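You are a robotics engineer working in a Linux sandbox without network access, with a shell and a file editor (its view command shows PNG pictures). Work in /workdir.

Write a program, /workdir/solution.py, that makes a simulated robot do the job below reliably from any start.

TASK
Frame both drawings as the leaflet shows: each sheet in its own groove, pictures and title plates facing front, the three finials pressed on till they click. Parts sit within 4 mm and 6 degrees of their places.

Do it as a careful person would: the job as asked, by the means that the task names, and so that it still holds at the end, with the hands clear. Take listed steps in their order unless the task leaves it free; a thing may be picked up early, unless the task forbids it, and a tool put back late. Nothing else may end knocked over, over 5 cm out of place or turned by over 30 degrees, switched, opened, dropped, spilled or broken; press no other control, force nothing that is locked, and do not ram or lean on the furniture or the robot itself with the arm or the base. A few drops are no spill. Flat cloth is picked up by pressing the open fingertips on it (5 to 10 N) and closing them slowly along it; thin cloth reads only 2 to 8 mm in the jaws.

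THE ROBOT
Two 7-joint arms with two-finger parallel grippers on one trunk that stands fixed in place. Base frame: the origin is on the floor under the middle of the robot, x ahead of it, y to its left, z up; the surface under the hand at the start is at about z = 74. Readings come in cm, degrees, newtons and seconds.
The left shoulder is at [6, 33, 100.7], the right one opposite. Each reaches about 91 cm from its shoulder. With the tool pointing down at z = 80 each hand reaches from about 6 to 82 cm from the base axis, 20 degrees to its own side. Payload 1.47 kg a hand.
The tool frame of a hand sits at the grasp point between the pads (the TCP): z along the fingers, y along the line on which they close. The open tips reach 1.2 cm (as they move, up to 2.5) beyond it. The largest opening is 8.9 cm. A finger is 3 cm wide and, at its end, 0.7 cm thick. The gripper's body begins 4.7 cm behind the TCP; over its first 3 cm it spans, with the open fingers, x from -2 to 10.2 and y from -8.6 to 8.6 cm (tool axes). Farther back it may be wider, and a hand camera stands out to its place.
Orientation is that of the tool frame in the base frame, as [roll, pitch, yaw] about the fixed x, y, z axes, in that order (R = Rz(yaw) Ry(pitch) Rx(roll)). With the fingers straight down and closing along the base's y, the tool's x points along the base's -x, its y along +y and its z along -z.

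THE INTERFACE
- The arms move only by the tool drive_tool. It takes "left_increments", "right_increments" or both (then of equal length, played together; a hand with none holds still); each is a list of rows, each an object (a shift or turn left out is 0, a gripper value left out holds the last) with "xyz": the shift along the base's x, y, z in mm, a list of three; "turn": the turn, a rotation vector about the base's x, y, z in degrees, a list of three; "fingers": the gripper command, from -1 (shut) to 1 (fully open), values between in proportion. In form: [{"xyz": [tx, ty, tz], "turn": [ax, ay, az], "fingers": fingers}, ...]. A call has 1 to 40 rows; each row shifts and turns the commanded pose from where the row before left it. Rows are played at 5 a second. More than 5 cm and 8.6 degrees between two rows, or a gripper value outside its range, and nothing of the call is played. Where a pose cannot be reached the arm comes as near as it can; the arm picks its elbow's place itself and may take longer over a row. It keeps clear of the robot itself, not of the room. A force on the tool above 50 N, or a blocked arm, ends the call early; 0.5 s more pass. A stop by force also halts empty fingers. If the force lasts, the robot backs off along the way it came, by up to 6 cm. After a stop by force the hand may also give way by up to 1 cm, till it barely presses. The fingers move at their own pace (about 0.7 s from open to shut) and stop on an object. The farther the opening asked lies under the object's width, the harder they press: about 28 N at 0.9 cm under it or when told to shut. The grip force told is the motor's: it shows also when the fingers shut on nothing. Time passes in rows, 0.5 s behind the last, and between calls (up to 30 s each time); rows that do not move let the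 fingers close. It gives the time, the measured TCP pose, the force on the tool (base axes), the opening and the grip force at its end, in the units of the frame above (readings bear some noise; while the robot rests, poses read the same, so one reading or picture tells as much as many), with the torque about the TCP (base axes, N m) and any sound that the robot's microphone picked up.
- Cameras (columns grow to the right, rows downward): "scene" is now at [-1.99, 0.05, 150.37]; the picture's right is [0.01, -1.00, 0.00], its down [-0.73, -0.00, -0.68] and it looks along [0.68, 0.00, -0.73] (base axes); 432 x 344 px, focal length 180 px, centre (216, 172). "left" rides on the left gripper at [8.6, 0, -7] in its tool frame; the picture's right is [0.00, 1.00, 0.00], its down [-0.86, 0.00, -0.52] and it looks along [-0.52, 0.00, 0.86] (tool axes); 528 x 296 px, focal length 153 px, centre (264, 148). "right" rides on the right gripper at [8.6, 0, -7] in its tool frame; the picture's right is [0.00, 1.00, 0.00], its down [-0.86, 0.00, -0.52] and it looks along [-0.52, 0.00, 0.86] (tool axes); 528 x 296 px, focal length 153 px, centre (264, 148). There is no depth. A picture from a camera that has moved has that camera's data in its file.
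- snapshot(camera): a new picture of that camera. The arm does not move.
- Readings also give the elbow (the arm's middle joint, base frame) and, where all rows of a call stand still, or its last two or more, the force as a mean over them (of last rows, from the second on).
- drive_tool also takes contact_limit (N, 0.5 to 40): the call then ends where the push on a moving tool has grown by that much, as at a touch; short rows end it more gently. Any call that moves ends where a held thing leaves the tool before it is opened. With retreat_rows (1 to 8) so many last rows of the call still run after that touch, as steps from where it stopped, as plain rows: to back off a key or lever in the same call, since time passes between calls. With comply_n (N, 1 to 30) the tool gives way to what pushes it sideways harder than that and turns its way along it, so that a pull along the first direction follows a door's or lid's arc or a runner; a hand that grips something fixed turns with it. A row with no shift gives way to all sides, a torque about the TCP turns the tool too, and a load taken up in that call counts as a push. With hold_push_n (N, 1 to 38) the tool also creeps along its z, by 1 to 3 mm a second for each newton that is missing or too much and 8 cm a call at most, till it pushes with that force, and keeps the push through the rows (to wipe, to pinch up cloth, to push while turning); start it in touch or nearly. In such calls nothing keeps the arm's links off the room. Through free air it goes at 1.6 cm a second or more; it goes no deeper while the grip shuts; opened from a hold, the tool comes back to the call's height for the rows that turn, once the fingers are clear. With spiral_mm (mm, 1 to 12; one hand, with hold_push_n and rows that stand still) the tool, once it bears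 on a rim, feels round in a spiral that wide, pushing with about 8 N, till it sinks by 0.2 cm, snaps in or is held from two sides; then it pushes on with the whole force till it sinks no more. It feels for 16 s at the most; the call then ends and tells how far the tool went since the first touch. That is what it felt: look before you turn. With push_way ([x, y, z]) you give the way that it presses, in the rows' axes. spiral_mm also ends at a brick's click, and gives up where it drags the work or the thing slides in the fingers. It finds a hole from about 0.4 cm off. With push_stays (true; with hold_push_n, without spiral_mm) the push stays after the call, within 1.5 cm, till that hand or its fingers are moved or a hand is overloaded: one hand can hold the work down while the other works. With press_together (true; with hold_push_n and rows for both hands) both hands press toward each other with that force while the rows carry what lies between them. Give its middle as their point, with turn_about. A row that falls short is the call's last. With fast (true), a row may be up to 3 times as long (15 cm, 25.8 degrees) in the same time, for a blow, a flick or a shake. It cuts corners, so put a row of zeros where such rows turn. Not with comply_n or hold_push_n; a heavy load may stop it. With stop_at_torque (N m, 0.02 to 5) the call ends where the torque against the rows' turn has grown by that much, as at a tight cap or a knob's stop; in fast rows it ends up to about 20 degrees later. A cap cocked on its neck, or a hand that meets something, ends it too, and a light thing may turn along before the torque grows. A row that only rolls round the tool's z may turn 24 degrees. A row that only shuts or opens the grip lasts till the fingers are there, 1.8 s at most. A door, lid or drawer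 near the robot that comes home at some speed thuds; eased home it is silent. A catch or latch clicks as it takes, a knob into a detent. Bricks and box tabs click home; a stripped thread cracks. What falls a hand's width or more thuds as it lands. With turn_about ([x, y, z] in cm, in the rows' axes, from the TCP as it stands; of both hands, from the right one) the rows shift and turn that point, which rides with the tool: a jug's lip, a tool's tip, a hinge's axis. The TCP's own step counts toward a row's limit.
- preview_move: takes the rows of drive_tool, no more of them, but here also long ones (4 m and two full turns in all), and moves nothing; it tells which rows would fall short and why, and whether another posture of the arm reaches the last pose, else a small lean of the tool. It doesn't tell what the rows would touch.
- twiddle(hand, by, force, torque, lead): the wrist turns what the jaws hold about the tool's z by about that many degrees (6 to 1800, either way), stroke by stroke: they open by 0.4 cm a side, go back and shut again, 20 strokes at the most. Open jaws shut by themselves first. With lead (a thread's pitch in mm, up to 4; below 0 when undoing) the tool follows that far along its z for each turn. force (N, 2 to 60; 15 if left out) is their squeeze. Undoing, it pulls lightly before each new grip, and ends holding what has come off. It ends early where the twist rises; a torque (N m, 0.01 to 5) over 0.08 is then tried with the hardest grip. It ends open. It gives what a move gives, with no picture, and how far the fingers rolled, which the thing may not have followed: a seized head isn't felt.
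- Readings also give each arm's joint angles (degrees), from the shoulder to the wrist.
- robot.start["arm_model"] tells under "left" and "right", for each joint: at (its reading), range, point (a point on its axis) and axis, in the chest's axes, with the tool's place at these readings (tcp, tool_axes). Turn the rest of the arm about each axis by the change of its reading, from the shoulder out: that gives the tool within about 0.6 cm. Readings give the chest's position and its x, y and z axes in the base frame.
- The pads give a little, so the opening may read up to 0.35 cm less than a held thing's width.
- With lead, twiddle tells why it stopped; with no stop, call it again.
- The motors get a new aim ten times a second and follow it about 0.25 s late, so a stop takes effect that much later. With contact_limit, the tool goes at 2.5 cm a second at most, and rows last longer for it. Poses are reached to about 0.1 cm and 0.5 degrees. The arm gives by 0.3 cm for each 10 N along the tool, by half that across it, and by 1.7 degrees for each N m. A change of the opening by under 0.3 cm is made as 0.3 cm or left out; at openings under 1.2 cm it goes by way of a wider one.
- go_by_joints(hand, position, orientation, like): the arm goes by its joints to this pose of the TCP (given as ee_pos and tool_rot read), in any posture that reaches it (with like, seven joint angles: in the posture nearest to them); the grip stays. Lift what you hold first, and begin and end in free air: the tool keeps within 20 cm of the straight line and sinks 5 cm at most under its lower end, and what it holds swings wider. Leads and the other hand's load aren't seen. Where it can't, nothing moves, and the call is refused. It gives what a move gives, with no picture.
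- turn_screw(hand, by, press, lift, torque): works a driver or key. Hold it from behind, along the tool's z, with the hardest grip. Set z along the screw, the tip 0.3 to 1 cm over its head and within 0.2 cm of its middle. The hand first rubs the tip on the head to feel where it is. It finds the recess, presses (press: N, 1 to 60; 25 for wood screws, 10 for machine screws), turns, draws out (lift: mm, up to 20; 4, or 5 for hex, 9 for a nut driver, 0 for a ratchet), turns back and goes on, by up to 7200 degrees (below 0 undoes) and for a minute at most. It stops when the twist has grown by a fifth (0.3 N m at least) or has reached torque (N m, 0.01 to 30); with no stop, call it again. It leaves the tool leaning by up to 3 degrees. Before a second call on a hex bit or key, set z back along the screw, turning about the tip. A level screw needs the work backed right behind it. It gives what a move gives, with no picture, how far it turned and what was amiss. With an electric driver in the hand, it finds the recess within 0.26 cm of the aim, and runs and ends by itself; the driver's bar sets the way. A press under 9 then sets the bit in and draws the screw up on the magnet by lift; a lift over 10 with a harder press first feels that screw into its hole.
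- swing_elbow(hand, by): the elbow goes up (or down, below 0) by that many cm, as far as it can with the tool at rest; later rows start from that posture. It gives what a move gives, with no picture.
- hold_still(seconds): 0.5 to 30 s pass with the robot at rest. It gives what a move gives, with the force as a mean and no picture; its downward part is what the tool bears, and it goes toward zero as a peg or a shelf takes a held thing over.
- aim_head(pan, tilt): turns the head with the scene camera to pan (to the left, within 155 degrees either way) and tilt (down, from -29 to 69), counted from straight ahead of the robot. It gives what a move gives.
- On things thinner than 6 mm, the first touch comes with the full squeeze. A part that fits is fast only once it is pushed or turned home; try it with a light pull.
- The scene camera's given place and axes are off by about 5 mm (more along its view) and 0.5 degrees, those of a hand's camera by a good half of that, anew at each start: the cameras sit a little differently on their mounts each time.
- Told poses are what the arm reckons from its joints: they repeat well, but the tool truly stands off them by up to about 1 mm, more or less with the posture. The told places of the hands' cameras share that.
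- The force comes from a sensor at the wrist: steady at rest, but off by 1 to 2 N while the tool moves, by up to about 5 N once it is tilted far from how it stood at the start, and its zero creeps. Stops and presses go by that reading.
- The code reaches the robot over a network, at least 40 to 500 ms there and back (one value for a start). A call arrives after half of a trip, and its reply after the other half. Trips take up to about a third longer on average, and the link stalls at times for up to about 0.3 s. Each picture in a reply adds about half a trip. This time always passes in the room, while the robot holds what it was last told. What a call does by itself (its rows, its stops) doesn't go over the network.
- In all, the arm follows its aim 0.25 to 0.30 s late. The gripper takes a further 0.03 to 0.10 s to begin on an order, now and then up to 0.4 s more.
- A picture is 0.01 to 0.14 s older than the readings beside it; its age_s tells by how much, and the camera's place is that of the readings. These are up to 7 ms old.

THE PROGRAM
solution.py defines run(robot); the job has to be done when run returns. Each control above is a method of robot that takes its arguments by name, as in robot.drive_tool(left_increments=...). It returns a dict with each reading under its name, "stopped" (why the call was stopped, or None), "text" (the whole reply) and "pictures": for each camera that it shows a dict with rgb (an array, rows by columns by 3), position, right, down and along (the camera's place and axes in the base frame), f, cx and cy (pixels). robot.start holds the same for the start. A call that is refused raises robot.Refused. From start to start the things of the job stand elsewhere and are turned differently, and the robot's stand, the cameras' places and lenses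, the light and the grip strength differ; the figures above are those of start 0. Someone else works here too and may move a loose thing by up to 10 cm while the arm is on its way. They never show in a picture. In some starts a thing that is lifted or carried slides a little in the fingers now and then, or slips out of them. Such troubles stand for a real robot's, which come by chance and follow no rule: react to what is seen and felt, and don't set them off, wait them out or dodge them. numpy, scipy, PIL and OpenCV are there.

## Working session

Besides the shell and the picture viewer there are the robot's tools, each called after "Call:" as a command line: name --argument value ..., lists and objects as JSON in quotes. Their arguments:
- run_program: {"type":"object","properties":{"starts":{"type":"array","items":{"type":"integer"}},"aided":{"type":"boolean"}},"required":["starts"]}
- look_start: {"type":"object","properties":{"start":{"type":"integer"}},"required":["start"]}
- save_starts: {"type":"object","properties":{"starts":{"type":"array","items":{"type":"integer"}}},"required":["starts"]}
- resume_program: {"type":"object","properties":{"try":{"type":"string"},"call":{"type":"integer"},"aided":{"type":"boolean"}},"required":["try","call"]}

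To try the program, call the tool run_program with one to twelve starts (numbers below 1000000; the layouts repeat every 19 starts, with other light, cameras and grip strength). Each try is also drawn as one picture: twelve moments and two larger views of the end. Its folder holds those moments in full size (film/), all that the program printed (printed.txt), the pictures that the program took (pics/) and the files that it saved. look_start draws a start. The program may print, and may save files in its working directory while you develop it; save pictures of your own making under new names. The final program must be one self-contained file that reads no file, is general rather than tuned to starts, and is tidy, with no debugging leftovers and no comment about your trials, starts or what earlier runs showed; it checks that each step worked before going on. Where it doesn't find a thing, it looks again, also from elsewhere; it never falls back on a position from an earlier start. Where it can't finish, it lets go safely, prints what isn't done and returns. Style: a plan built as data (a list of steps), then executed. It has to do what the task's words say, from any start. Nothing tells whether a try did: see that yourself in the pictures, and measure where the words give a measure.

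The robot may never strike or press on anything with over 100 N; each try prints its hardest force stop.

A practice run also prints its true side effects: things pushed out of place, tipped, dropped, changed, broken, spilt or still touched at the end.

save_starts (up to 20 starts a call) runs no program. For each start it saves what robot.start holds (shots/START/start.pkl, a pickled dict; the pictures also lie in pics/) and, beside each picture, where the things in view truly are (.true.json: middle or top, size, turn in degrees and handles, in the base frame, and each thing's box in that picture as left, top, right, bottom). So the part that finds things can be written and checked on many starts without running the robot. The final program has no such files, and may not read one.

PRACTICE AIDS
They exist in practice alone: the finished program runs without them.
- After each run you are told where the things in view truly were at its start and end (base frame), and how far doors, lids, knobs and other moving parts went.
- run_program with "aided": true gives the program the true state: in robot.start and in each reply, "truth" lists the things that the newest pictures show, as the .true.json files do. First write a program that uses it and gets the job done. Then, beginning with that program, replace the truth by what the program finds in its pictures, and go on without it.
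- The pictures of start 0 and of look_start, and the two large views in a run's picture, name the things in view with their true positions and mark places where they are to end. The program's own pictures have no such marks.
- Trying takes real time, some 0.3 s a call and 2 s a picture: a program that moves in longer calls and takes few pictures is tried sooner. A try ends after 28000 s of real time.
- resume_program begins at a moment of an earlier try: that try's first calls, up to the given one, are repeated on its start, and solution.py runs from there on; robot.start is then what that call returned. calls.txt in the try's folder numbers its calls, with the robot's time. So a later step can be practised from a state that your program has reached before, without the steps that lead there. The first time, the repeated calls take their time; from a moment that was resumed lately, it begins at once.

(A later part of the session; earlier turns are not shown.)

```bash
cd /workdir; cat src/k_fit.py
```

```text
# ---------------------------------------------------------------------------- taking and fitting parts

AWKWARD = 60


def seat_of(shop, part):
    return shop.plinth.pose @ part.seat


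def locate(shop, part):
    """Makes sure of where a part is before it is reached for."""
    if part.known and (part.carrier is not None or inspect(shop, part)):
        return
    if part.known:
        part.lose()
    spot = part.last_seen[:3, 3]
    hand = shop.hands_for(spot)[0]
    views = overview(shop, hand, spot)
    for carrier, place in ((shop.racks[part.side], part.home), (shop.plinth, part.seat)):
        if apart(carrier.pose @ place, part.last_seen)[0] < 22 and presence(shop, part, views, carrier.pose @ place) > 0.55:
            part.put(carrier.pose @ place, carrier)
            return
    for wider in (None, *shop.hands.values()):
        if wider is not None:
            park(shop, hand)
            hand = wider
            views += [view for x in (45, 68) for view in overview(shop, hand, (x, 28 * hand.sign), (0, 90))]
        seen = hunt(shop, part, views, *((spot, 26) if wider is None else ()))
        if seen.merit > 0.45:
            part.put(seen.pose)
            if inspect(shop, part):
                return
            part.lose()
    raise Trouble(f"the {part.name} is not to be found")


def seat_stance(shop, hand, part):
    return Stance(shop, hand, part, seat_of(shop, part), 0.6 * part.kind.inside)


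def best_carry(shop, part):
    """The best way to the seat: with the hand on the part's side, or with the other one where that is awkward."""
    best = None
    for extra, hand in zip((0, 12), shop.hands_for(part.middle)):
        limit = np.inf if best is None else best.cost - extra
        if limit > 18:
            carry = plan_carry(Stance(shop, hand, part, part.pose), seat_stance(shop, hand, part), limit)
            best = best if carry is None else carry._replace(cost=carry.cost + extra)
    return best


def free_place(shop, part, hand, turn):
    """A pose in which a part, turned so, rests on the table near a hand and clear of all else; or None."""
    others, at = Obstacles(shop.things(part)), turn @ pose(-part.shape.middle)
    at = moved(at, (TABLE - underside(part.shape, at)) * Z)
    spots = [moved(at, (x, y * hand.sign, 0)) for x, y in ((38, 32), (36, 42), (36, 24), (46, 46), (32, 14))]
    return next((spot for spot in spots if others.gap(part.shape, spot) > 3.5), None)


def levelled_off(at):
    """The turn of a pose, with whichever of its axes is most nearly upright set quite upright."""
    axis = at[:3, np.abs(at[2, :3]).argmax()]
    return pose(axes=Rotation.align_vectors([Z], [axis * np.sign(axis[2])])[0].as_matrix() @ at[:3, :3])


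def stopover(shop, part, limit):
    """A carry to a place on the table from which the part goes to its seat at less than this cost in all; or None."""
    hand, best = shop.hands_for(part.middle)[0], None
    start, seat = Stance(shop, hand, part, part.pose), seat_stance(shop, hand, part)
    for turn in part.kind.stops:
        place = free_place(shop, part, hand, turn)
        second = place is not None and plan_carry(Stance(shop, hand, part, place), seat, min(limit, AWKWARD))
        first = second and plan_carry(start, Stance(shop, hand, part, place, 0.2), limit - second.cost)
        if first:
            best, limit = first._replace(stop=place), first.cost + second.cost - 8
    return best


def choose_carry(shop, part):
    """The way to the seat or, where that is awkward, to a place where the part lies better."""
    carry = best_carry(shop, part)
    if carry is None or carry.cost > AWKWARD:
        carry = stopover(shop, part, np.inf if carry is None else carry.cost) or carry
    if carry is None:
        raise Trouble(f"the {part.name} cannot be taken as it lies")
    return carry


def confirm(shop, part, view):
    """Corrects a part's place by a view from just above it. Raises if it is no longer there."""
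    if part.carrier is not None:
        anchor(shop, part.carrier, view, part.middle)
        there = presence(shop, part, [view], part.pose) > 0.3
    else:
        fit = fit_edges([(part.shape, SAME)], part.pose, [0.12, 0.12, 0.05, 0.3, 0.3, 1.0], [view], shop.things(part), pose(part.middle))
        there = Evidence([view], part.shape.colours[0], shop.things(part)).overlap(Placed(part.shape, fit.pose)) * fit.share > 0.15
        part.put(fit.pose)
    if not there:
        part.lose()
        raise Trouble(f"the {part.name} is not where it was")


def take(shop, part, carry):
    """Grips a part and lifts it out."""
    hand, hold = carry.hand, carry.hold
    grip = inverse(part.pose) @ carry.take
    part.shunned.append((hand, carry.take))
    travel(shop, hand, above(shop, hand, carry.take, hold.opening), hold.opening, [at_height(carry.leave, carry.take[2, 3] + 10)])
    confirm(shop, part, shop.look(hand.side))
    goal = part.pose @ grip
    hand.move(*map(hand.chain.within_reach, stations(hand.aim, at_height(goal, hand.aim[2, 3] - 1.2), pace=1.0)), rest=1)
    descent = [*map(hand.chain.within_reach, stations(hand.aim, goal, pace=0.5)[:-1]), goal]
    hand.move(*map(hand.corrected, descent), contact_limit=5)
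    if hand.pose[2, 3] < goal[2, 3] + 0.35:
        missed = untwist(inverse(hand.pose) @ goal) * (1, 0, 1, 0, 1, 0)
        hand.fingers(0)
        if abs(hand.opening - hold.width) < min(0.4, 0.6 * hold.width):
            part.doubt = (0.07, part.kind.wobble) if part.carrier is not None else (0.12, max(part.kind.wobble, 1.0))
            part.place = part.gripped = twist(missed) @ inverse(grip)
            part.carrier, part.carry, part.folds = hand, carry, part.folds[:0]
            part.shunned.pop()
            hand.nudge(2.0 * Z, pace=0.7)
            return
        hand.fingers(hold.opening)
    hand.move(above(shop, hand, goal, hold.opening))
    part.lose()
    raise Trouble(f"the {part.name} could not be gripped")


def check_grip(hand, part):
    if hand.opening < 0.12:
        raise Slipped(f"the {hand.side} hand lost the {part.name}")


def measure(shop, hand, part):
    """Looks at the frame and at how the part sits in the fingers."""
    check_grip(hand, part)
    mouth = apply(seat_of(shop, part), (part.kind.mouth + part.shape.low[2]) * Z)
    views = [shop.look(hand.side)]
    anchor(shop, shop.plinth, views[0], mouth)
    if part.shape.radius > 8 and part.kind is not TOP_RAIL:
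        scene = shop.look("scene")
        fit = refit(shop, shop.plinth, [scene], shop.plinth.pose, [0.15, 0.15, 0.15, 0.02, 0.02, 0.02], pose(mouth))
        if fit.share > 0.5:
            scene.camera.offset = inverse(scene.told) @ shop.plinth.pose @ inverse(fit.pose) @ scene.pose
            views.append(scene)
    others, pieces = shop.things(part), [(part.shape, SAME)]
    spread = [part.doubt[0], 0.02, 0.15, 0.1, part.doubt[1], 0.15]
    fits = [(fit_edges(pieces, moved(hand.pose @ part.gripped, -slide * Z), spread, views, others, hand.pose), slide)
            for slide in np.arange(0, 3, 0.4)]
    fit, _ = max(fits, key=lambda pair: pair[0].support * (1 - 0.03 * (pair[1] > 0)))
    if fit.share > 0.3:
        part.put(fit.pose, hand)


def aim_over_seat(shop, hand, part, height, offset=(0, 0)):
    """The pose to tell the hand so that its part stands this high over the seat."""
    seat = seat_of(shop, part)
    target = min((seat @ turn for turn in part.kind.alike), key=lambda at: apart(at, part.pose)[1])
    return hand.corrected(moved(target, seat[:3, :3] @ (*offset, height)) @ inverse(part.place))


def height_over_seat(shop, part):
    return (inverse(seat_of(shop, part)) @ part.pose)[2, 3]


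def lowest_height(shop, hand, part):
    """How near to its seat the part can be brought before the fingers meet something."""
    obstacles = shop.obstacles(hand, part)
    return next((z for z in np.arange(-0.3, part.kind.mouth, 0.1)
                 if obstacles.gap(gripper(round(hand.opening, 1)), aim_over_seat(shop, hand, part, z)) > 0.1), part.kind.mouth)


def insert(shop, hand, part):
    """Brings the held part over its seat and lowers it in; where it meets a rim, tries beside that spot."""
    kind, carry = part.kind, part.carry
    leave = min(seat_stance(shop, hand, part).tools(carry.hold), key=lambda tool: apart(tool, carry.leave)[1], default=carry.leave)
    hover = moved(leave, (kind.mouth + SLIDE + 1.0) * Z)
    if kind is TOP_RAIL:
        hover = moved(hover, -4.5 * shop.plinth.pose[:3, 1])
    travel(shop, hand, above(shop, hand, moved(hover, -3 * Z), carry.hold.opening))
    measure(shop, hand, part)
    if kind is TOP_RAIL:
        hand.move(aim_over_seat(shop, hand, part, height_over_seat(shop, part)))
    hand.move(aim_over_seat(shop, hand, part, kind.mouth + 1.0), pace=1.0, contact_limit=5)
    for count in range(24):
        if count % 6 == 0:
            hand.move(rest=1)
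            measure(shop, hand, part)
        offset = 0.6 * np.sqrt(count) * heading(137.5 * count)[:2] * kind.play
        floor = lowest_height(shop, hand, part)
        hand.move(aim_over_seat(shop, hand, part, kind.mouth + 0.35, offset), pace=1.0, rest=1)
        first = max(floor, kind.mouth - 1.2)
        met = hand.move(aim_over_seat(shop, hand, part, first, offset), pace=0.2, contact_limit=3.5)
        if not met and first > floor:
            hand.nudge((floor - first) * Z, pace=0.5 if first - floor > 2 else 0.2, contact_limit=6)
        check_grip(hand, part)
        if height_over_seat(shop, part) < kind.inside:
            return
        hand.nudge((kind.mouth + 0.5 - height_over_seat(shop, part)) * Z, pace=1.0)
    raise Trouble(f"the {part.name} does not go in")


def let_go(shop, hand, opening):
    hand.fingers(opening)
    hand.nudge(1.5 * Z, pace=0.7)
    hand.move(above(shop, hand, hand.aim, opening), rest=1)


def set_down(shop, hand, part, place):
    """Lowers the held part onto the table."""
    goal, opening = place @ inverse(part.place), part.carry.hold.opening
    travel(shop, hand, above(shop, hand, moved(goal, 1.5 * Z), opening))
    hand.move(hand.corrected(moved(goal, -0.5 * Z)), pace=0.25, contact_limit=3)
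    check_grip(hand, part)
    part.put(place)
    let_go(shop, hand, opening)


def check_seated(shop, hand, part):
    view = shop.look(hand.side)
    anchor(shop, shop.plinth, view, part.middle)
    if presence(shop, part, [view], part.pose) < 0.3:
        part.lose()
        raise Trouble(f"the {part.name} is not in its place")


def fit_part(shop, name):
    """Takes a part from where it is and puts it into its seat."""
    part = shop.parts[name]
    for _ in range(5):
        if not part.held:
            locate(shop, part)
            if part.carrier is shop.plinth:
                return
            take(shop, part, choose_carry(shop, part))
        hand, carry = part.carrier, part.carry
        if carry.stop is not None:
            set_down(shop, hand, part, carry.stop)
            continue
        insert(shop, hand, part)
        part.place, part.carrier = part.seat, shop.plinth
        let_go(shop, hand, carry.hold.opening)
        check_seated(shop, hand, part)
    if part.carrier is not shop.plinth:
        raise Trouble(f"the {name} does not come to lie well")


def press_finial(shop, name):
    """Presses a finial down with the shut fingertips till it clicks."""
    fit_part(shop, name)
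    part = shop.parts[name]
    top = apply(part.pose, FINIAL.high[2] * Z)
    hand = shop.hands_for(top + 3 * SIGNS[part.side] * Y)[0]
    touch = pointing_down(top + tip_reach(0) * Z, bearing(top - hand.chain.points[0]))
    travel(shop, hand, above(shop, hand, touch, 3.0), 3.0)
    check_seated(shop, hand, part)
    touch = pose(apply(part.pose, FINIAL.high[2] * Z) + tip_reach(0) * Z, touch[:3, :3])
    hand.move(moved(touch, 1.2 * Z), opening=0.0, rest=3)
    free = hand.force
    shop.link.heard("snap")
    hand.move(moved(touch, -0.6 * Z), pace=0.2, contact_limit=3)
    start, clicked = hand.pose, False
    for _ in range(16):
        clicked, push = shop.link.heard("snap"), (hand.force - free)[2]
        if clicked or push > 46.5 or hand.pose[2, 3] < touch[2, 3] - 1.5:
            break
        drift = (start[:3, 3] - hand.pose[:3, 3]) * (1, 1, 0)
        hand.nudge(drift - np.clip((48 - push) * 0.04, 0.1, 0.4) * Z, pace=0.12, rest=1)
    hand.move(moved(start, 0.5 * Z), pace=0.7)
    hand.move(above(shop, hand, start, 0.0))
    if not clicked:
        raise Trouble(f"the {name} did not click")
```

```bash
cd /workdir; cat src/d_sight.py src/e_hunt.py
```

```text
# ---------------------------------------------------------------------------- fitting edges to pictures

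Probes = namedtuple("Probes", "points pixels normals lengths peaks weights")
Fit = namedtuple("Fit", "pose length support share matches")

# For each material: its ranges of warmth and of greenness, and how much its lightness counts as greenness.
COLOURS = {"walnut": ((0.15, 1.0), (-0.4, -0.025), 0.06), "board": ((0.45, 0.8), (-0.12, -0.025), 0.06),
           "beech": ((0.15, 1.0), (-0.2, 0.3), 0.0), "gold": ((0.45, 2.5), (0.1, 0.7), 0.0),
           "green": ((-0.4, 0.31), (0.065, 0.4), -0.025), "cream": ((0.08, 0.34), (0.0, 0.06), 0.0),
           "blue": ((-0.2, 0.2), (-0.03, 0.035), 0.0), "silver": ((-0.15, 0.3), (-0.03, 0.045), 0.0),
           "glass": ((-0.15, 0.0), (0.012, 0.06), 0.0), "cloth": ((-3.0, -0.35), (-0.5, 0.5), 0.0)}


class Camera:
    """What has been learnt of a camera: how it truly sits on its mount, and its colour cast."""

    def __init__(self, name):
        self.name, self.offset, self.white = name, np.eye(4), None


class View:
    """One picture, with the robot's own parts as they stood in it."""

    def __init__(self, camera, picture, screens):
        self.camera, self.screens = camera, screens
        self.rgb = picture["rgb"].astype(np.float32)
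        axes = np.column_stack([picture[key] for key in ("right", "down", "along")])
        self.told = pose(picture["position"], Rotation.from_matrix(axes).as_matrix())
        self.focal, self.centre = picture["f"], np.array([picture["cx"], picture["cy"]])
        self.size = np.array(self.rgb.shape[1::-1])

    @property
    def pose(self):
        return self.told @ self.camera.offset

    def project(self, points, at=None):
        """Pixels and depths of points in the base frame."""
        local = apply(inverse(self.pose if at is None else at), points)
        depth = np.maximum(local[..., 2], 0.5)
        return self.centre + self.focal * local[..., :2] / depth[..., None], local[..., 2]

    def shows(self, pixels, depth, margin=2):
        return (depth > 1.0) & ((pixels > margin) & (pixels < self.size - margin)).all(axis=-1)

    def sample(self, image, pixels):
        where = (pixels - 0.5).astype(np.float32).reshape(len(pixels), -1, 2)
        values = cv2.remap(image, where, None, cv2.INTER_CUBIC, borderMode=cv2.BORDER_REPLICATE)
        return values.reshape(pixels.shape[:-1] + image.shape[2:])

    def hidden(self, points, things):
        """Which points are screened by the robot or by these placed shapes."""
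        return screened(self.pose[:3, 3], points, list(things) + self.screens)

    def table(self):
        """The colours that it shows at points spread over the table."""
        points = corners(np.arange(26, 80, 2), np.arange(-44, 45, 2), [TABLE])
        pixels, depth = self.project(points)
        pixels = pixels[self.shows(pixels, depth) & ~self.hidden(points, [])]
        return 1 + (self.sample(self.rgb, pixels).clip(0) if len(pixels) > 10 else self.rgb.reshape(-1, 3))

    def balance(self):
        """Learns the camera's colour cast from the grey of the table."""
        self.camera.white = np.median(self.table / self.table.mean(axis=1, keepdims=True), axis=0)

    def tints(self):
        """For each pixel its lightness, warmth (red against blue) and greenness, as logarithms against the table."""
        smooth = cv2.GaussianBlur(self.rgb, (0, 0), 0.6) / self.camera.white
        red, green, blue = cv2.split(np.log(smooth + 8).astype(np.float32))
        grey = np.log(np.percentile(self.table.mean(axis=1), 65) + 8)
        return (red + green + blue) / 3 - grey, red - blue, green - (red + blue) / 2

    def likeness(self, colour):
        """For each pixel, from 0 to 1, how well it has the colour."""
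        lightness, warmth, greenness = self.tints
        *ranges, shading = COLOURS[colour]
        result = 1.0
        for tint, (low, high), soft in zip((warmth, greenness + shading * lightness), ranges, (0.06, 0.015)):
            result = result * np.clip(np.minimum(tint - low, high - tint) / soft + 0.5, 0, 1)
        return result

    def cover(self, things, colours=None, rim=1):
        """A mask of the pixels that the solids of these colours take up, with a rim around them."""
        mask = np.zeros(self.rgb.shape[:2], np.uint8)
        for shape, at in things:
            for colour, solid in zip(shape.colours, shape.solids):
                pixels, depth = self.project(apply(at, solid.corners))
                if (colours is None or colour in colours) and depth.max() > 1 and depth.min() > -3:
                    cv2.fillConvexPoly(mask, cv2.convexHull((pixels - 0.5).round().astype(np.int32)), 1)
        return cv2.dilate(mask, np.ones((2 * rim + 1, 2 * rim + 1))) > 0

    def slope(self, points, normals, about, at=None):
        """Pixels by which edge points move along their normals for each cm and degree of a twist of frame `about`."""
        at = self.pose if at is None else at
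        local = apply(inverse(at), points)
        tilt = -(normals * local[:, :2]).sum(axis=1) / local[:, 2]
        way = (np.column_stack([normals, tilt]) * self.focal / local[:, 2:]) @ at[:3, :3].T
        return np.hstack([way @ about[:3, :3], np.radians(np.cross(points - about[:3, 3], way)) @ about[:3, :3]])

    def probe(self, things, others, reach):
        """Cuts the visible edges of placed shapes into short pieces and finds the colour steps across each."""
        edges = np.vstack([np.concatenate([apply(at, shape.edges[:, :2]), shape.edges[:, 2:] @ at[:3, :3].T], axis=1)
                           for shape, at in things])
        facing = np.einsum("nkj,nj->nk", edges[:, 2:], self.pose[:3, 3] - edges[:, 0]) > 0
        bend = (edges[:, 2] * edges[:, 3]).sum(axis=1)
        rounded = (bend > 0.6) & (bend < 0.99995)
        ends = edges[np.where(rounded, facing.sum(axis=1) == 1, facing.any(axis=1)), :2]
        pixels, depth = self.project(ends)
        spans = np.minimum(np.linalg.norm(pixels[:, 1] - pixels[:, 0], axis=1), 400)
        counts = np.where((depth.max(axis=1) > 1) & (spans > 0.5), np.ceil(spans / 7), 0).astype(int)
        edge = np.repeat(np.arange(len(ends)), counts)
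        piece = np.arange(len(edge)) - np.repeat(np.cumsum(counts) - counts, counts)
        shares = (piece[:, None] + np.linspace(0.1, 0.9, 5)) / counts[edge, None]
        points = ends[edge, :1] + shares[..., None] * (ends[edge, 1:] - ends[edge, :1])
        pixels, depth = self.project(points)
        keep = self.shows(pixels, depth).all(axis=1)
        keep[keep] = ~self.hidden(points[keep, ::2].reshape(-1, 3), things + others).reshape(-1, 3).any(axis=1)
        if not keep.any():
            return None
        points, pixels = points[keep, 2], pixels[keep]
        along = pixels[:, -1] - pixels[:, 0]
        lengths = np.linalg.norm(along, axis=1) + 1e-6
        normals = along[:, ::-1] * (-1, 1) / lengths[:, None]
        offsets = np.arange(-reach - 1.5, reach + 1.6, 0.5)
        profile = self.sample(self.rgb, pixels[:, None] + offsets[:, None, None] * normals[:, None, None]).mean(axis=2)
        step = np.linalg.norm(profile[:, 2:] - profile[:, :-2], axis=2)
        before, here, after = step[:, :-2], step[:, 1:-1], step[:, 2:]
        strength = np.where((here > before) & (here >= after), here, 0)
        places = offsets[2:-2] + 0.25 * (after - before) / np.maximum(2 * here - before - after, 1e-3)
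        best = np.argsort(-strength, axis=1)[:, :4]
        strength = np.take_along_axis(strength, best, axis=1)
        weights = strength ** 2 / (strength ** 2 + 6.0 ** 2) * np.sqrt(strength / (strength[:, :1] + 1e-6))
        return Probes(points, pixels[:, 2], normals, np.minimum(lengths / 5.6, 1.5),
                      np.take_along_axis(places, best, axis=1), weights)


def agreement(offsets, peaks, weights, blur):
    """How well each probe, moved by its offset, meets each of its colour steps."""
    return weights * np.exp(-0.5 * ((offsets[..., None] - peaks) / blur) ** 2)


def settle(slope, peaks, weights, lengths, start, prior, blurs):
    """Moves the unknowns (in units of their spread) till the probes lie on the steps nearest to them."""
    x, rows = start, np.arange(len(peaks))
    for blur in blurs:
        met = agreement(slope @ x, peaks, weights, blur)
        nearest = met.argmax(axis=1)
        weight = lengths * met[rows, nearest] / max(blur, 0.7) ** 2
        x = np.linalg.solve((slope.T * weight) @ slope + np.eye(len(x)), slope.T @ (weight * peaks[rows, nearest]) - prior)
    return x


def fit_edges(pieces, start, spread, views, others, about=None, focus=np.inf):
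    """The pose near `start` at which the edges of the pieces (shapes placed in its frame) match the views.

    `spread` holds the likely error along and about each axis of the frame `about`; edges count
    less where they are farther from it than `focus`.
    """
    about = start if about is None else about
    spread, total, random = np.array(spread, float), np.zeros(6), np.random.default_rng(0)
    extent = max(np.linalg.norm(apply(start @ at, shape.middle) - about[:3, 3]) + shape.radius for shape, at in pieces)
    doubt = spread[:3].max() + np.radians(spread[3:].max()) * extent / 2
    for stage in range(3):
        at = about @ twist(total * spread) @ inverse(about) @ start
        things = [Placed(shape, at @ local) for shape, local in pieces]
        found = []
        for view in views:
            scale = view.focal / max(np.linalg.norm(view.pose[:3, 3] - about[:3, 3]), 8.0)
            probes = view.probe(things, others, np.clip(2.5 * doubt * scale, 3, 24) if stage == 0 else 3)
            if probes is not None:
                nearness = 1 / (1 + (np.linalg.norm(probes.points - about[:3, 3], axis=1) / focus) ** 4)
                found.append((view, probes._replace(lengths=probes.lengths * nearness)))
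        if not found:
            return Fit(start, 0.0, 0.0, 0.0, [])
        slope = np.vstack([view.slope(p.points, p.normals, about) for view, p in found]) * spread
        peaks, weights, lengths = (np.concatenate([getattr(p, key) for _, p in found]) for key in ("peaks", "weights", "lengths"))
        starts = [np.zeros(6)]
        if stage == 0:
            tries = random.normal(size=(1500, 6))
            blur = np.clip(0.4 * np.median(np.linalg.norm(slope, axis=1)), 0.8, 3.0)
            scores = agreement(tries @ slope.T, peaks, weights, blur).max(axis=2) @ lengths
            starts += list(tries[np.argsort(-scores)[:12]])
        blurs = (blur, blur, 0.7 * blur + 0.2, 1.0, 0.8, 0.8) if stage == 0 else (1.0, 0.8, 0.6, 0.6)
        ends = [settle(slope, peaks, weights, lengths, x, total, blurs) for x in starts]
        step = max(ends, key=lambda x: agreement(slope @ x, peaks, weights, 0.7).max(axis=1) @ lengths - 0.3 * x @ x)
        total = total + step
    matches, support = [], 0.0
    for view, p in found:
        met = agreement(view.slope(p.points, p.normals, about) * spread @ step, p.peaks, p.weights, 0.7)
        offsets = p.peaks[np.arange(len(met)), met.argmax(axis=1)]
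        weight = met.max(axis=1) * p.lengths
        matches.append((view, apply(inverse(at), p.points), p.pixels + offsets[:, None] * p.normals, p.normals, weight))
        support += weight.sum()
    return Fit(about @ twist(total * spread) @ inverse(about) @ start, lengths.sum(), support, support / lengths.sum(), matches)


MOUNT_DOUBT = np.array([0.3, 0.3, 0.4, 0.35, 0.35, 0.35])
ARM_DOUBT = np.array([0.05, 0.05, 0.05, 0.08, 0.08, 0.08])
ON_TABLE = np.array([1.0, 1.0, 0.02, 0.02, 0.02, 2.0])


def calibrate(camera, sightings):
    """Finds how a camera sits on its mount, and returns the corrected poses of the things that it saw.

    A sighting is a thing's pose, the spread of that pose and its matches in some views.
    """
    views = list({id(match[0]): match[0] for _, _, matches in sightings for match in matches}.values())
    spreads = np.array([MOUNT_DOUBT] + [ARM_DOUBT] * len(views) + [spread for _, spread, _ in sightings])
    x = np.zeros_like(spreads)
    for blur in (6.0, 2.0, 1.0, 0.6, 0.5, 0.5):
        changes = [twist(six) for six in x * spreads]
        system, pull = np.eye(x.size), -x.ravel()
        for thing, (at, _, matches) in enumerate(sightings, 1 + len(views)):
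            at = at @ changes[thing]
            for view, local, pixels, normals, weight in matches:
                shot = 1 + views.index(view)
                eye = view.told @ changes[0] @ changes[shot]
                points = apply(at, local)
                miss = ((pixels - view.project(points, eye)[0]) * normals).sum(axis=1)
                slope = np.zeros((len(points),) + x.shape)
                slope[:, 0] = slope[:, shot] = -view.slope(points, normals, eye, eye)
                slope[:, thing] = view.slope(points, normals, at, eye)
                slope = (slope * spreads).reshape(len(points), -1)
                weighted = slope.T * (weight / (1 + (miss / blur) ** 2) / 0.6 ** 2)
                system += weighted @ slope
                pull += weighted @ miss
        x += np.linalg.solve(system, pull).reshape(x.shape)
    camera.offset = twist(x[0] * spreads[0])
    return [at @ twist(six) for (at, _, _), six in zip(sightings, (x * spreads)[1 + len(views):])]


# ---------------------------------------------------------------------------- searching by colour

KINDRED = {"walnut": ("walnut", "board"), "board": ("walnut", "board"), "cream": ("cream", "beech")}


class Evidence:
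    """What some views say for (up to 1) and against (down to -1) a thing of one colour being at a point."""

    def __init__(self, views, colour, others):
        self.views, self.maps = views, []
        for view in views:
            like = view.likeness(colour)
            screened = view.cover([thing for thing in others if thing.shape.colours[0] not in ("beech", "glass")])
            verdict = np.where(screened, like, 2 * like - 1)
            verdict[view.cover(others, KINDRED.get(colour, (colour,))) | view.cover(view.screens)] = 0
            self.maps.append(verdict.astype(np.float32))

    def at(self, points):
        total, count = np.zeros(points.shape[:-1]), 0.3
        for view, verdict in zip(self.views, self.maps):
            pixels, depth = view.project(points)
            columns, rows = np.moveaxis(np.clip(pixels, 0, view.size - 1).astype(int), -1, 0)
            said = np.where(view.shows(pixels, depth, 0), verdict[rows, columns], 0)
            total, count = total + said, count + np.abs(said)
        return total / np.maximum(count, 0.6 * min(len(self.views), 4))

    def of(self, shape, poses):
        """The mean verdict on a shape at each of many poses."""
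        return self.at(np.einsum("nij,pj->npi", poses[:, :3, :3], shape.filling) + poses[:, None, :3, 3]).mean(axis=1)

    def overlap(self, thing):
        """From 0 to 1, how well a placed shape's outline and the patch of its colour around it agree."""
        hits, faults = 0.0, 0.1
        for view, verdict in zip(self.views, self.maps):
            scale = view.focal / max(view.project(apply(thing.pose, thing.shape.middle))[1], 5.0)
            inner, edge, near = (view.cover([thing], thing.shape.colours[:1], rim) for rim in (0, 1, 2 + int(1.2 * scale)))
            hits += verdict[inner].clip(0).sum() / scale ** 2
            faults += (verdict[near & ~edge].clip(0).sum() - verdict[inner].clip(None, 0).sum()) / scale ** 2
        return hits / (hits + faults)

    def improve(self, shape, start, spread):
        """A pose near `start` with a better verdict; `spread` is along and about the base's axes."""
        random, best = np.random.default_rng(0), start
        for scale in (1.0, 0.8, 0.6, 0.4, 0.3):
            steps = random.normal(size=(80, 6)) * spread * scale
            steps[0] = 0
            about = pose(apply(best, shape.middle))
            tries = np.array([about @ twist(step) @ inverse(about) @ best for step in steps])
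            best = about @ twist(steps[np.argsort(-self.of(shape, tries))[:6]].mean(axis=0)) @ inverse(about) @ best
        return best

    def sweep(self, shape, rests, spots, count, yaws=range(0, 360, 12)):
        """The best few poses of a shape that rests in one of these ways on one of these spots."""
        poses = []
        for rest in rests:
            lowest = apply(rest, shape.corners - shape.middle)[:, 2].min()
            middles = spots - lowest * Z
            verdicts = self.at(middles[:, None] + shape.radius / 6 * np.vstack([np.eye(3)[:2], -np.eye(3)[:2]])).mean(axis=1)
            middles = middles[np.argsort(-verdicts + 1e-3 * np.random.default_rng(0).random(len(spots)))[:600]]
            for yaw in yaws:
                some = np.repeat([spin(Z, yaw) @ rest @ pose(-shape.middle)], len(middles), axis=0)
                some[:, :3, 3] += middles
                poses.append(some)
        poses = np.concatenate(poses)
        poses = poses[np.argsort(-self.of(shape, poses))[:3000]]
        found = []
        while len(poses) and len(found) < count:
            found.append(poses[0])
            far = np.linalg.norm(poses[:, :3, 3] - poses[0, :3, 3], axis=1) > shape.radius / 2
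            poses = poses[far | (np.einsum("nij,ij->n", poses[:, :3, :3], poses[0, :3, :3]) < 2.4)]
        return found
```

```bash
cd /workdir; cat src/i_find.py src/j_plinth.py
```

```text
# ---------------------------------------------------------------------------- finding parts

Sighting = namedtuple("Sighting", "pose merit")


def about_middle(shape, turn):
    return pose(shape.middle) @ turn @ pose(-shape.middle)


def underside(shape, at):
    return apply(at, shape.corners)[:, 2].min()


def settled(shop, part, at):
    """The pose, put right where the part nearly rests in one of its usual ways; else None."""
    up, middle = at[2, :3], apply(at, part.shape.middle)
    downs = [sign * rest[2, :3] for rest in part.kind.rests for sign in ((1,) if rest is SAME else (1, -1))]
    if part.kind is KNOB:
        downs = [Z, np.r_[np.sin(np.radians(85)) * unit(up[:2] + 1e-9), np.cos(np.radians(85))]]
    nearest = max(downs, key=lambda way: way @ up)
    if nearest @ up < np.cos(np.arctan2(0.8, part.shape.radius)):
        return None
    at = at @ about_middle(part.shape, pose(axes=Rotation.align_vectors([up], [nearest])[0].as_matrix()))
    ground = shop.ground(apply(at, part.shape.filling))[:, 2].max()
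    gap = underside(part.shape, at) - ground
    return moved(at, -gap * Z) if abs(gap) < 0.7 else None


def sight(shop, part, views, evidence, start, doubt=1.0):
    """Fits a loose part to the views. Its merit, up to 1, tells how well edges and colour agree."""
    pieces, others = [(part.shape, SAME)], shop.things(part)
    lever = np.degrees(doubt * 0.3 / part.shape.radius)
    free = [0.3 * doubt] * 3 + [2 * lever] * 3
    fit = fit_edges(pieces, start, free, views, others, pose(apply(start, part.shape.middle)))
    at, bonus = settled(shop, part, fit.pose), 0.0
    if at is not None:
        fit = fit_edges(pieces, at, [0.2, 0.2, 0.04, 0.2, 0.2, lever], views, others, pose(apply(at, part.shape.middle)))
        bonus = 0.015
    edges = fit.share * fit.support / (fit.support + 2) * (apply(fit.pose, part.shape.middle)[0] < TABLE_BACK - 2)
    return Sighting(fit.pose, bonus + np.sqrt(edges * evidence.overlap(Placed(part.shape, fit.pose))))


def best_way_round(shop, part, views, evidence, at):
    """The best sighting near a pose, also with the part turned end for end and rolled over."""
    turns = [SAME] if at[2, 2] > 0.9 else [SAME, spin(at[2, :3] * (1, 1, 0), 180)]
    rolls = [SAME, spin(Z, 90)] if part.shape is POST else [SAME]
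    starts = [at @ about_middle(part.shape, turn @ roll) for turn in turns for roll in rolls]
    return max((sight(shop, part, views, evidence, start) for start in starts), key=lambda seen: seen.merit)


def hunt(shop, part, views, about=None, within=None):
    """The likeliest place of a loose part in the views, on the whole table or near a spot."""
    evidence = Evidence(views, part.shape.colours[0], shop.things(part))
    spots = shop.spots(min(1.0, part.shape.radius / 4), about, within)
    starts = [at for rest in part.kind.rests for at in evidence.sweep(part.shape, [rest], spots, 2)]
    tumble = np.r_[[part.shape.radius / 10] * 3, 8, 8, 8]
    for start in evidence.sweep(part.shape, part.kind.rests, spots + 0.4 * part.shape.radius * Z, 1) + starts[::2]:
        starts.append(evidence.improve(part.shape, evidence.improve(part.shape, start, tumble), tumble / 2))
    best = max((sight(shop, part, views, evidence, start) for start in starts), key=lambda seen: seen.merit)
    return max(best, best_way_round(shop, part, views, evidence, best.pose), key=lambda seen: seen.merit)


def presence(shop, part, views, at):
    """How well the views show the part at a pose: above 0.45 if it is there."""
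    others = shop.things(part)
    fit = fit_edges([(part.shape, SAME)], at, [0.08, 0.08, 0.05, 1.2, 0.3, 0.5], views, others)
    if part.kind is PANE:
        return fit.share + 0.15
    return fit.share + 0.2 * Evidence(views, part.shape.colours[0], others).of(part.shape, fit.pose[None])[0]


def pieces_of(shop, body):
    return [(body.shape, SAME)] + [(part.shape, part.place) for part in shop.carried_by(body) if part.kind is not PANE]


def refit(shop, body, views, start, spread, about=None, focus=np.inf):
    """Fits a rack or the plinth, with all that stands in it."""
    return fit_edges(pieces_of(shop, body), start, spread, views, shop.things(body, *shop.carried_by(body)), about, focus)


def find_stand(shop, body, views, spots, yaws):
    """Looks for a rack or the plinth on these spots of the table; tells whether it is there."""
    evidence = Evidence(views, body.shape.colours[0], shop.things(body, *shop.carried_by(body)))
    top, starts = PLINTH_TOP if body is shop.plinth else RACK_TOP, []
    for found in evidence.sweep(body.shape, [SAME], spots, 3, yaws):
        if body is shop.plinth:
            found = evidence.improve(body.shape, levelled(found, top), np.array([1, 1, 0, 0, 0, 4]))
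            starts += [found, found @ HALF_TURN]
        else:
            starts += [levelled(found, top) @ shift(x, y) for x in (-2, 0, 2) for y in (-2, 0, 2)]
    fits = [refit(shop, body, views, start, [1, 1, 0.1, 0.1, 0.1, 3]) for start in starts]
    fit = max(fits, key=lambda fit: fit.support * fit.share)
    if fit.share > 0.55:
        body.put(levelled(fit.pose, top))
    return fit.share > 0.55


def find_stands(shop, bodies):
    """Finds racks and plinth with the scene camera, turning the head where one does not show."""
    missing = list(bodies)
    for aim in (None, (0, 55), (20, 50), (-20, 50)):
        if aim is not None:
            shop.link.call("aim_head", pan=aim[0], tilt=aim[1])
        views, spots = [shop.look("scene")], shop.spots(1.0)
        spots[:, 2] = TABLE
        for body in list(missing):
            sign = next((SIGNS[side] for side, one in shop.racks.items() if one is body), 0)
            if find_stand(shop, body, views, spots[sign * spots[:, 1] >= 10 * abs(sign)], (0,) if sign else range(0, 180, 12)):
                missing.remove(body)
        if not missing:
            return views[0]
    raise Trouble(f"the {missing[0].name} is not to be seen")


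def anchor(shop, body, view, spot):
    """Puts a rack or the plinth where a close view has it, most exactly near a spot. Raises if it has been moved."""
    start = levelled(body.pose, PLINTH_TOP if body is shop.plinth else RACK_TOP)
    about = pose(spot, start[:3, :3])
    fit = refit(shop, body, [view], start, [0.2, 0.2, 0.015, 0.04, 0.04, 0.6], about)
    if fit.length < 25:
        return fit
    if fit.share < 0.52:
        wide = refit(shop, body, [view], start, [0.8, 0.8, 0.015, 0.04, 0.04, 3.0], about)
        fit = wide if wide.share > fit.share + 0.08 else fit
    if fit.share < 0.38:
        shop.doubted.add(body)
        raise Trouble(f"the {body.name} is not where it was")
    body.put(refit(shop, body, [view], fit.pose, [0.15, 0.15, 0.05, 0.15, 0.15, 0.3], about, focus=8).pose)
    return fit


def stripes(view, others, at):
    """How strongly the +x face of a post at this pose shows grooves; None where the view does not tell."""
    across = np.arange(-2, 2, 0.1) * GROOVE_PITCH
    points = apply(at, corners([1.1], across, np.arange(1.5, 12.6, 1.0))).reshape(len(across), -1, 3)
    pixels, depth = view.project(points)
    seen = view.shows(pixels, depth).all(axis=0) & ~view.hidden(points[::13].reshape(-1, 3), others).reshape(4, -1).any(axis=0)
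    seen &= unit(view.pose[:3, 3] - points[20, 5]) @ at[:3, 0] > 0.3
    seen &= np.linalg.norm(pixels[-1] - pixels[0], axis=1) > 11
    if seen.sum() < 3:
        return None
    lightness = view.sample(view.tints[0], pixels[:, seen])
    lightness -= np.polynomial.polynomial.polyvander(across, 1) @ np.polynomial.polynomial.polyfit(across, lightness, 1)
    return float(np.abs((lightness * np.exp(2j * np.pi * across / GROOVE_PITCH)[:, None]).mean()))


def grooves_turned(shop, part, views):
    """Whether an end post has its grooves on the other side than thought; None where the views do not tell."""
    faces = [[stripes(view, shop.things(part), part.pose @ turn) for view in views] for turn in (SAME, HALF_TURN)]
    front, back = (max((value for value in face if value is not None), default=None) for face in faces)
    if front is not None and back is not None:
        return back > front
    if front is not None or back is not None:
        return front < 0.025 if back is None else back > 0.025
    return None


def folds_near(shop, part, views):
    """Points beside a part that the cloth on the table may take up."""
    outline = apply(part.pose, part.shape.corners)
    low, high = outline.min(axis=0) - 3, outline.max(axis=0) + 3
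    points = corners(np.arange(low[0], high[0], 0.6), np.arange(low[1], high[1], 0.6), TABLE + np.arange(0.2, 5, 0.6))
    points = points[part.shape.distance(apply(inverse(part.pose), points)) > 0]
    return points[Evidence(views, "cloth", shop.things()).at(points) > 0.6]


def inspect(shop, part):
    """Looks at a loose part from several sides and notes how it lies; tells whether it was there."""
    hand, views, used = shop.hands_for(part.middle)[0], [], []
    for count in range(1, 6):
        tool = viewpoint(shop, hand, part, used, 15 + 0.8 * part.shape.radius)
        if tool is None:
            break
        used.append(tool)
        try:
            travel(shop, hand, tool, FULL_OPENING)
        except Trouble:
            continue
        views.append(shop.look(hand.side))
        if len(views) >= 2:
            evidence = Evidence(views, part.shape.colours[0], shop.things(part))
            seen = best_way_round(shop, part, views, evidence, part.pose)
            if seen.merit < 0.72:
                seen = max(seen, hunt(shop, part, views, part.middle, 13), key=lambda one: one.merit)
            if seen.merit > 0.5:
                part.put(seen.pose)
                turned_over = grooves_turned(shop, part, views) if part.kind is END_POST else False
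                if turned_over:
                    part.put(part.pose @ HALF_TURN)
                if turned_over is not None and seen.merit > 0.8 - 0.05 * count:
                    part.folds = folds_near(shop, part, views)
                    return True
    return False


def overview(shop, hand, spot, sides=(0, 45, 90)):
    """Views of the table around a spot, from above and from aslant."""
    views = []
    for side in sides:
        tilt = 25 * max(1 - abs(side) / 75, 0)
        back = heading(side * hand.sign) * (2.5 - side / 14) - 9.5 * X
        goal = hand.chain.within_reach(pointing_down(np.r_[spot[:2], 100.0] + back, side * hand.sign, tilt))
        try:
            travel(shop, hand, above(shop, hand, moved(goal, -3 * Z), FULL_OPENING), FULL_OPENING)
            views.append(shop.look(hand.side))
        except Trouble:
            continue
    return views


def survey(shop):
    """Finds the racks, the plinth and the parts, and learns how the cameras sit on their mounts."""
    for hand in shop.hands.values():
        hand.swing_home()
    for part in shop.parts.values():
        part.place, part.carrier = part.home, shop.racks[part.side]
    stands = [*shop.racks.values(), shop.plinth]
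    scene, views = find_stands(shop, stands), {}
    for side, hand in shop.hands.items():
        views[side] = [shop.look(side)] + overview(shop, hand, shop.racks[side].pose[:3, 3], (90, 45, 0, -60))
        park(shop, hand)
        if len(views[side]) < 4:
            raise Trouble(f"the {side} rack could not be looked over")
        learn_mount(shop, views[side][1:], [shop.racks[side], shop.plinth])
    learn_mount(shop, [scene], stands, trusted=True)
    gone = [part for part in shop.parts.values() if presence(shop, part, views[part.side][1:], part.pose) < 0.45]
    for part in gone:
        part.lose()
    for part in gone:
        seen = hunt(shop, part, views[part.side], part.last_seen[:3, 3], 14 + 2.5 * part.shape.radius)
        if seen.merit > 0.45:
            part.put(seen.pose)


def learn_mount(shop, views, bodies, trusted=False):
    """Calibrates the camera of these views on racks and plinth, whose places improve too unless they are trusted."""
    rough = [1.0, 1.0, 0.3, 0.3, 0.3, 1.5]
    for spread in (rough, [0.25, 0.25, 0.2, 0.3, 0.3, 0.5], [0.1, 0.1, 0.1, 0.15, 0.15, 0.15]):
        sightings = []
        for body in bodies:
            others = shop.things(body)
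            pieces = pieces_of(shop, body) if spread is rough else [(body.shape, SAME)]
            fits = [fit_edges(pieces, body.pose, spread, [view], others) for view in views]
            matches = [match for fit in fits if fit.share > 0.45 for match in fit.matches]
            sightings.append((body.pose, ARM_DOUBT if trusted else ON_TABLE, matches))
        for body, at in zip(bodies, calibrate(views[0].camera, sightings)):
            if not trusted:
                body.put(at)


# ---------------------------------------------------------------------------- sliding things over the table

class Floor:
    """The room that a body has when it is slid about. A state is the place of its middle and how far it has turned."""

    ORIGIN, FINE, CELL = np.array([0.0, -80.0]), 4, np.array([1.5, 1.5, 10.0])

    def __init__(self, body, others, front):
        self.start, self.middle = body.pose, body.middle[:2]
        free = np.zeros((160 * self.FINE, 100 * self.FINE), np.uint8)
        cv2.rectangle(free, self.cells((front, -TABLE_SIDE)).tolist(), self.cells((TABLE_BACK + 1, TABLE_SIDE)).tolist(), 1, -1)
        for shape, at in others:
            cv2.fillConvexPoly(free, cv2.convexHull(self.cells(apply(at, shape.corners)[:, :2])), 0)
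        self.map = (cv2.distanceTransform(free, cv2.DIST_L2, 5) - cv2.distanceTransform(1 - free, cv2.DIST_L2, 5)) / self.FINE
        outline = apply(body.pose, body.shape.corners)[:, :2] - self.middle
        outline = outline[ConvexHull(outline).vertices] @ (1, 1j)
        self.outline = np.concatenate([np.linspace(a, b, 1 + int(abs(b - a) / 1.5)) for a, b in zip(outline, np.roll(outline, 1))])
        self.units = np.array([1, 1, np.radians(body.shape.radius / 2)])

    def cells(self, points):
        return np.round((points - self.ORIGIN) * self.FINE).astype(np.int32).clip(0, (100 * self.FINE - 1, 160 * self.FINE - 1))

    def room(self, states):
        points = (states[..., :2] @ (1, 1j))[..., None] + np.exp(1j * np.radians(states[..., 2:])) * self.outline
        cells = self.cells(np.stack([points.real, points.imag], axis=-1))
        return self.map[cells[..., 1], cells[..., 0]].min(axis=-1)

    def pose(self, state):
        return shift(*state[:2]) @ spin(Z, state[2]) @ shift(*-self.middle) @ self.start

    def state(self, at):
        change = at @ inverse(self.start)
        return np.r_[apply(change, np.r_[self.middle, 0])[:2], bearing(change[:3, 0])]

    def courses(self, goals):
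        """For each state that can be reached, cheapest first: its cost and the poses on the way to it."""
        home = np.r_[self.middle, 0]
        low = np.r_[((15, -TABLE_SIDE) - self.middle) // self.CELL[:2], -27].astype(int)
        steps = np.moveaxis(np.indices((48, int(2 * TABLE_SIDE / self.CELL[1]) + 2, 55)), 0, -1)
        states = home + (steps + low) * self.CELL
        rooms = np.array([self.room(layer) for layer in states])
        least = min(self.room(home) - 0.5, 0.3)
        tolls = np.where(rooms > least, 1 + 3 * (2 - rooms).clip(0) ** 2, np.inf).ravel()
        nodes = np.arange(rooms.size).reshape(rooms.shape)
        pairs = [(np.delete(nodes, -1, axis).ravel(), np.delete(nodes, 0, axis).ravel()) for axis in range(3)]
        costs = np.concatenate([(tolls[a] + tolls[b]) / 2 * size for (a, b), size in zip(pairs, self.CELL * self.units)])
        graph = sparse.csr_matrix((costs, np.concatenate(pairs, axis=1)), shape=(rooms.size,) * 2)
        totals, before = dijkstra(graph, directed=False, indices=nodes[tuple(-low)], return_predecessors=True)
        goals = [goal + (0, 0, whole) for goal in goals for whole in (-360, 0, 360) if abs(goal[2] + whole) < 270]
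        ends = [nodes[tuple((np.round((goal - home) / self.CELL).astype(int) - low).clip(0, np.array(nodes.shape) - 1))] for goal in goals]
        for node, goal in sorted(zip(ends, goals), key=lambda pair: totals[pair[0]]):
            if np.isfinite(totals[node]):
                chain = [node]
                while before[chain[-1]] >= 0:
                    chain.append(before[chain[-1]])
                yield totals[node], self.straightened(np.vstack([states.reshape(-1, 3)[chain[::-1]], goal]))

    def straightened(self, states):
        rooms, first, poses = self.room(states), 0, [self.start]
        while first < len(states) - 1:
            for last in range(len(states) - 1, first, -1):
                line = np.linspace(states[first], states[last], 2 + int(np.linalg.norm((states[last] - states[first]) * self.units)))
                if self.room(line).mean() > min(rooms[first:last + 1].mean(), 2.0) - 0.3 and (
                        self.room(line).min() > min(rooms[first:last + 1].min(), 1.5) - 0.2):
                    break
            poses += map(self.pose, line[1:])
            first = last
        return poses


def best_shove(shop, body, course, holds):
    """The hand, hold and tool poses by which a body is slid the farthest along a course in comfort."""
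    best = (np.inf, None)
    marks = sorted({*range(0, len(course), 3), len(course) - 1})
    for hand, hold in itertools.product(shop.hands.values(), holds):
        obstacles, tools = shop.obstacles(hand, body), [at @ hold.tool for at in course]
        fingers, cost = gripper(hold.opening), hold.cost + 0.01 * np.dot(apart(tools[0], hand.park), (10, 1))
        if cost > best[0] or min(obstacles.gap(fingers, moved(tools[0], z * Z)) for z in (0.5, 3, 6)) < 0.4:
            continue
        for joints in postures(hand, tools[0], obstacles):
            worst = strain(joints)
            for mark in marks[1:]:
                joints = hand.chain.follow([tools[mark]], joints)
                if joints is None or obstacles.gap(fingers, moved(tools[mark], 0.5 * Z)) < 0.4 or cost + worst > best[0]:
                    break
                worst = max(worst, strain(joints))
                total = cost + worst + (10 + 40 * (1 - mark / marks[-1]) if mark < marks[-1] else 0)
                best = min(best, (total, (hand, hold, course[:mark + 1])), key=lambda pair: pair[0])
    if best[1] is None:
        raise Trouble(f"there is no way to slide the {body.name}")
    return best[1]


def socket_holds():
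    """Ways to pinch the plinth between its front and a socket, with the corner of one fingertip in the socket."""
    result = []
    for socket, tilt, side in itertools.product((0, -1, 1), (30, -30), (1, -1)):
        way = apply(spin(Y, tilt), -Z)
        corner = (socket * POST_PITCH - 0.32 * np.sign(way[0]), -2.08, -0.42)
        tool = frame(corner, way, side * X)
        result.append(Hold(tool @ shift(1.5 * np.sign(tool[2, 0]), 0, -tip_reach(6.2)), 5.05, 6.2, 8 * abs(socket) + 2 * (tool[2, 0] < 0)))
    return result


def shove_plinth(shop, hand, hold, course):
    plinth = shop.plinth
    travel(shop, hand, above(shop, hand, course[0] @ hold.tool, hold.opening), hold.opening, [at @ hold.tool for at in course[::4]])
    anchor(shop, plinth, shop.look(hand.side), apply(course[0] @ hold.tool, 2 * Z))
    error = inverse(course[0]) @ levelled(plinth.pose, PLINTH_TOP)
    tools = [at @ blend(error, SAME, min(i / 6, 1)) @ hold.tool for i, at in enumerate(course)]
    hand.move(moved(tools[0], 1.0 * Z))
    hand.move(tools[0], pace=0.25, contact_limit=3)
    if hand.pose[2, 3] < tools[0][2, 3] + 0.2:
        hand.fingers(0)
        if abs(hand.opening - hold.width) < 0.4:
            with contextlib.suppress(Slipped):
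                hand.move(*tools[1:], pace=0.4, contact_limit=25)
            plinth.put(levelled(hand.pose @ inverse(hold.tool), PLINTH_TOP))
        hand.fingers(hold.opening)
    hand.nudge(7 * Z, rest=1)
    anchor(shop, plinth, shop.look(hand.side), plinth.middle)


def bring_plinth(shop):
    """Slides the plinth to where both hands work well, with its front to the robot."""
    x, y, _ = np.array([body.middle for body in shop.racks.values()]).T
    place = shift(np.clip(x.min() - 10, 48, 54), y.mean(), PLINTH_TOP) @ spin(Z, -90)
    for _ in range(8):
        shop.plinth.put(levelled(shop.plinth.pose, PLINTH_TOP))
        way, turn = apart(shop.plinth.pose, place)
        if way < 3.5 and turn < 8 and abs(shop.plinth.pose[1, 3] - place[1, 3]) < 1.5:
            return
        floor = Floor(shop.plinth, shop.things(shop.plinth), TABLE_FRONT)
        _, course = next(floor.courses([floor.state(moved(place, x * X)) for x in (0, -1.5, -3)]), (None, None))
        if course is None:
            raise Trouble("the plinth is hemmed in")
        shove_plinth(shop, *best_shove(shop, shop.plinth, course, socket_holds()))
    raise Trouble("the plinth does not come to its place")
```

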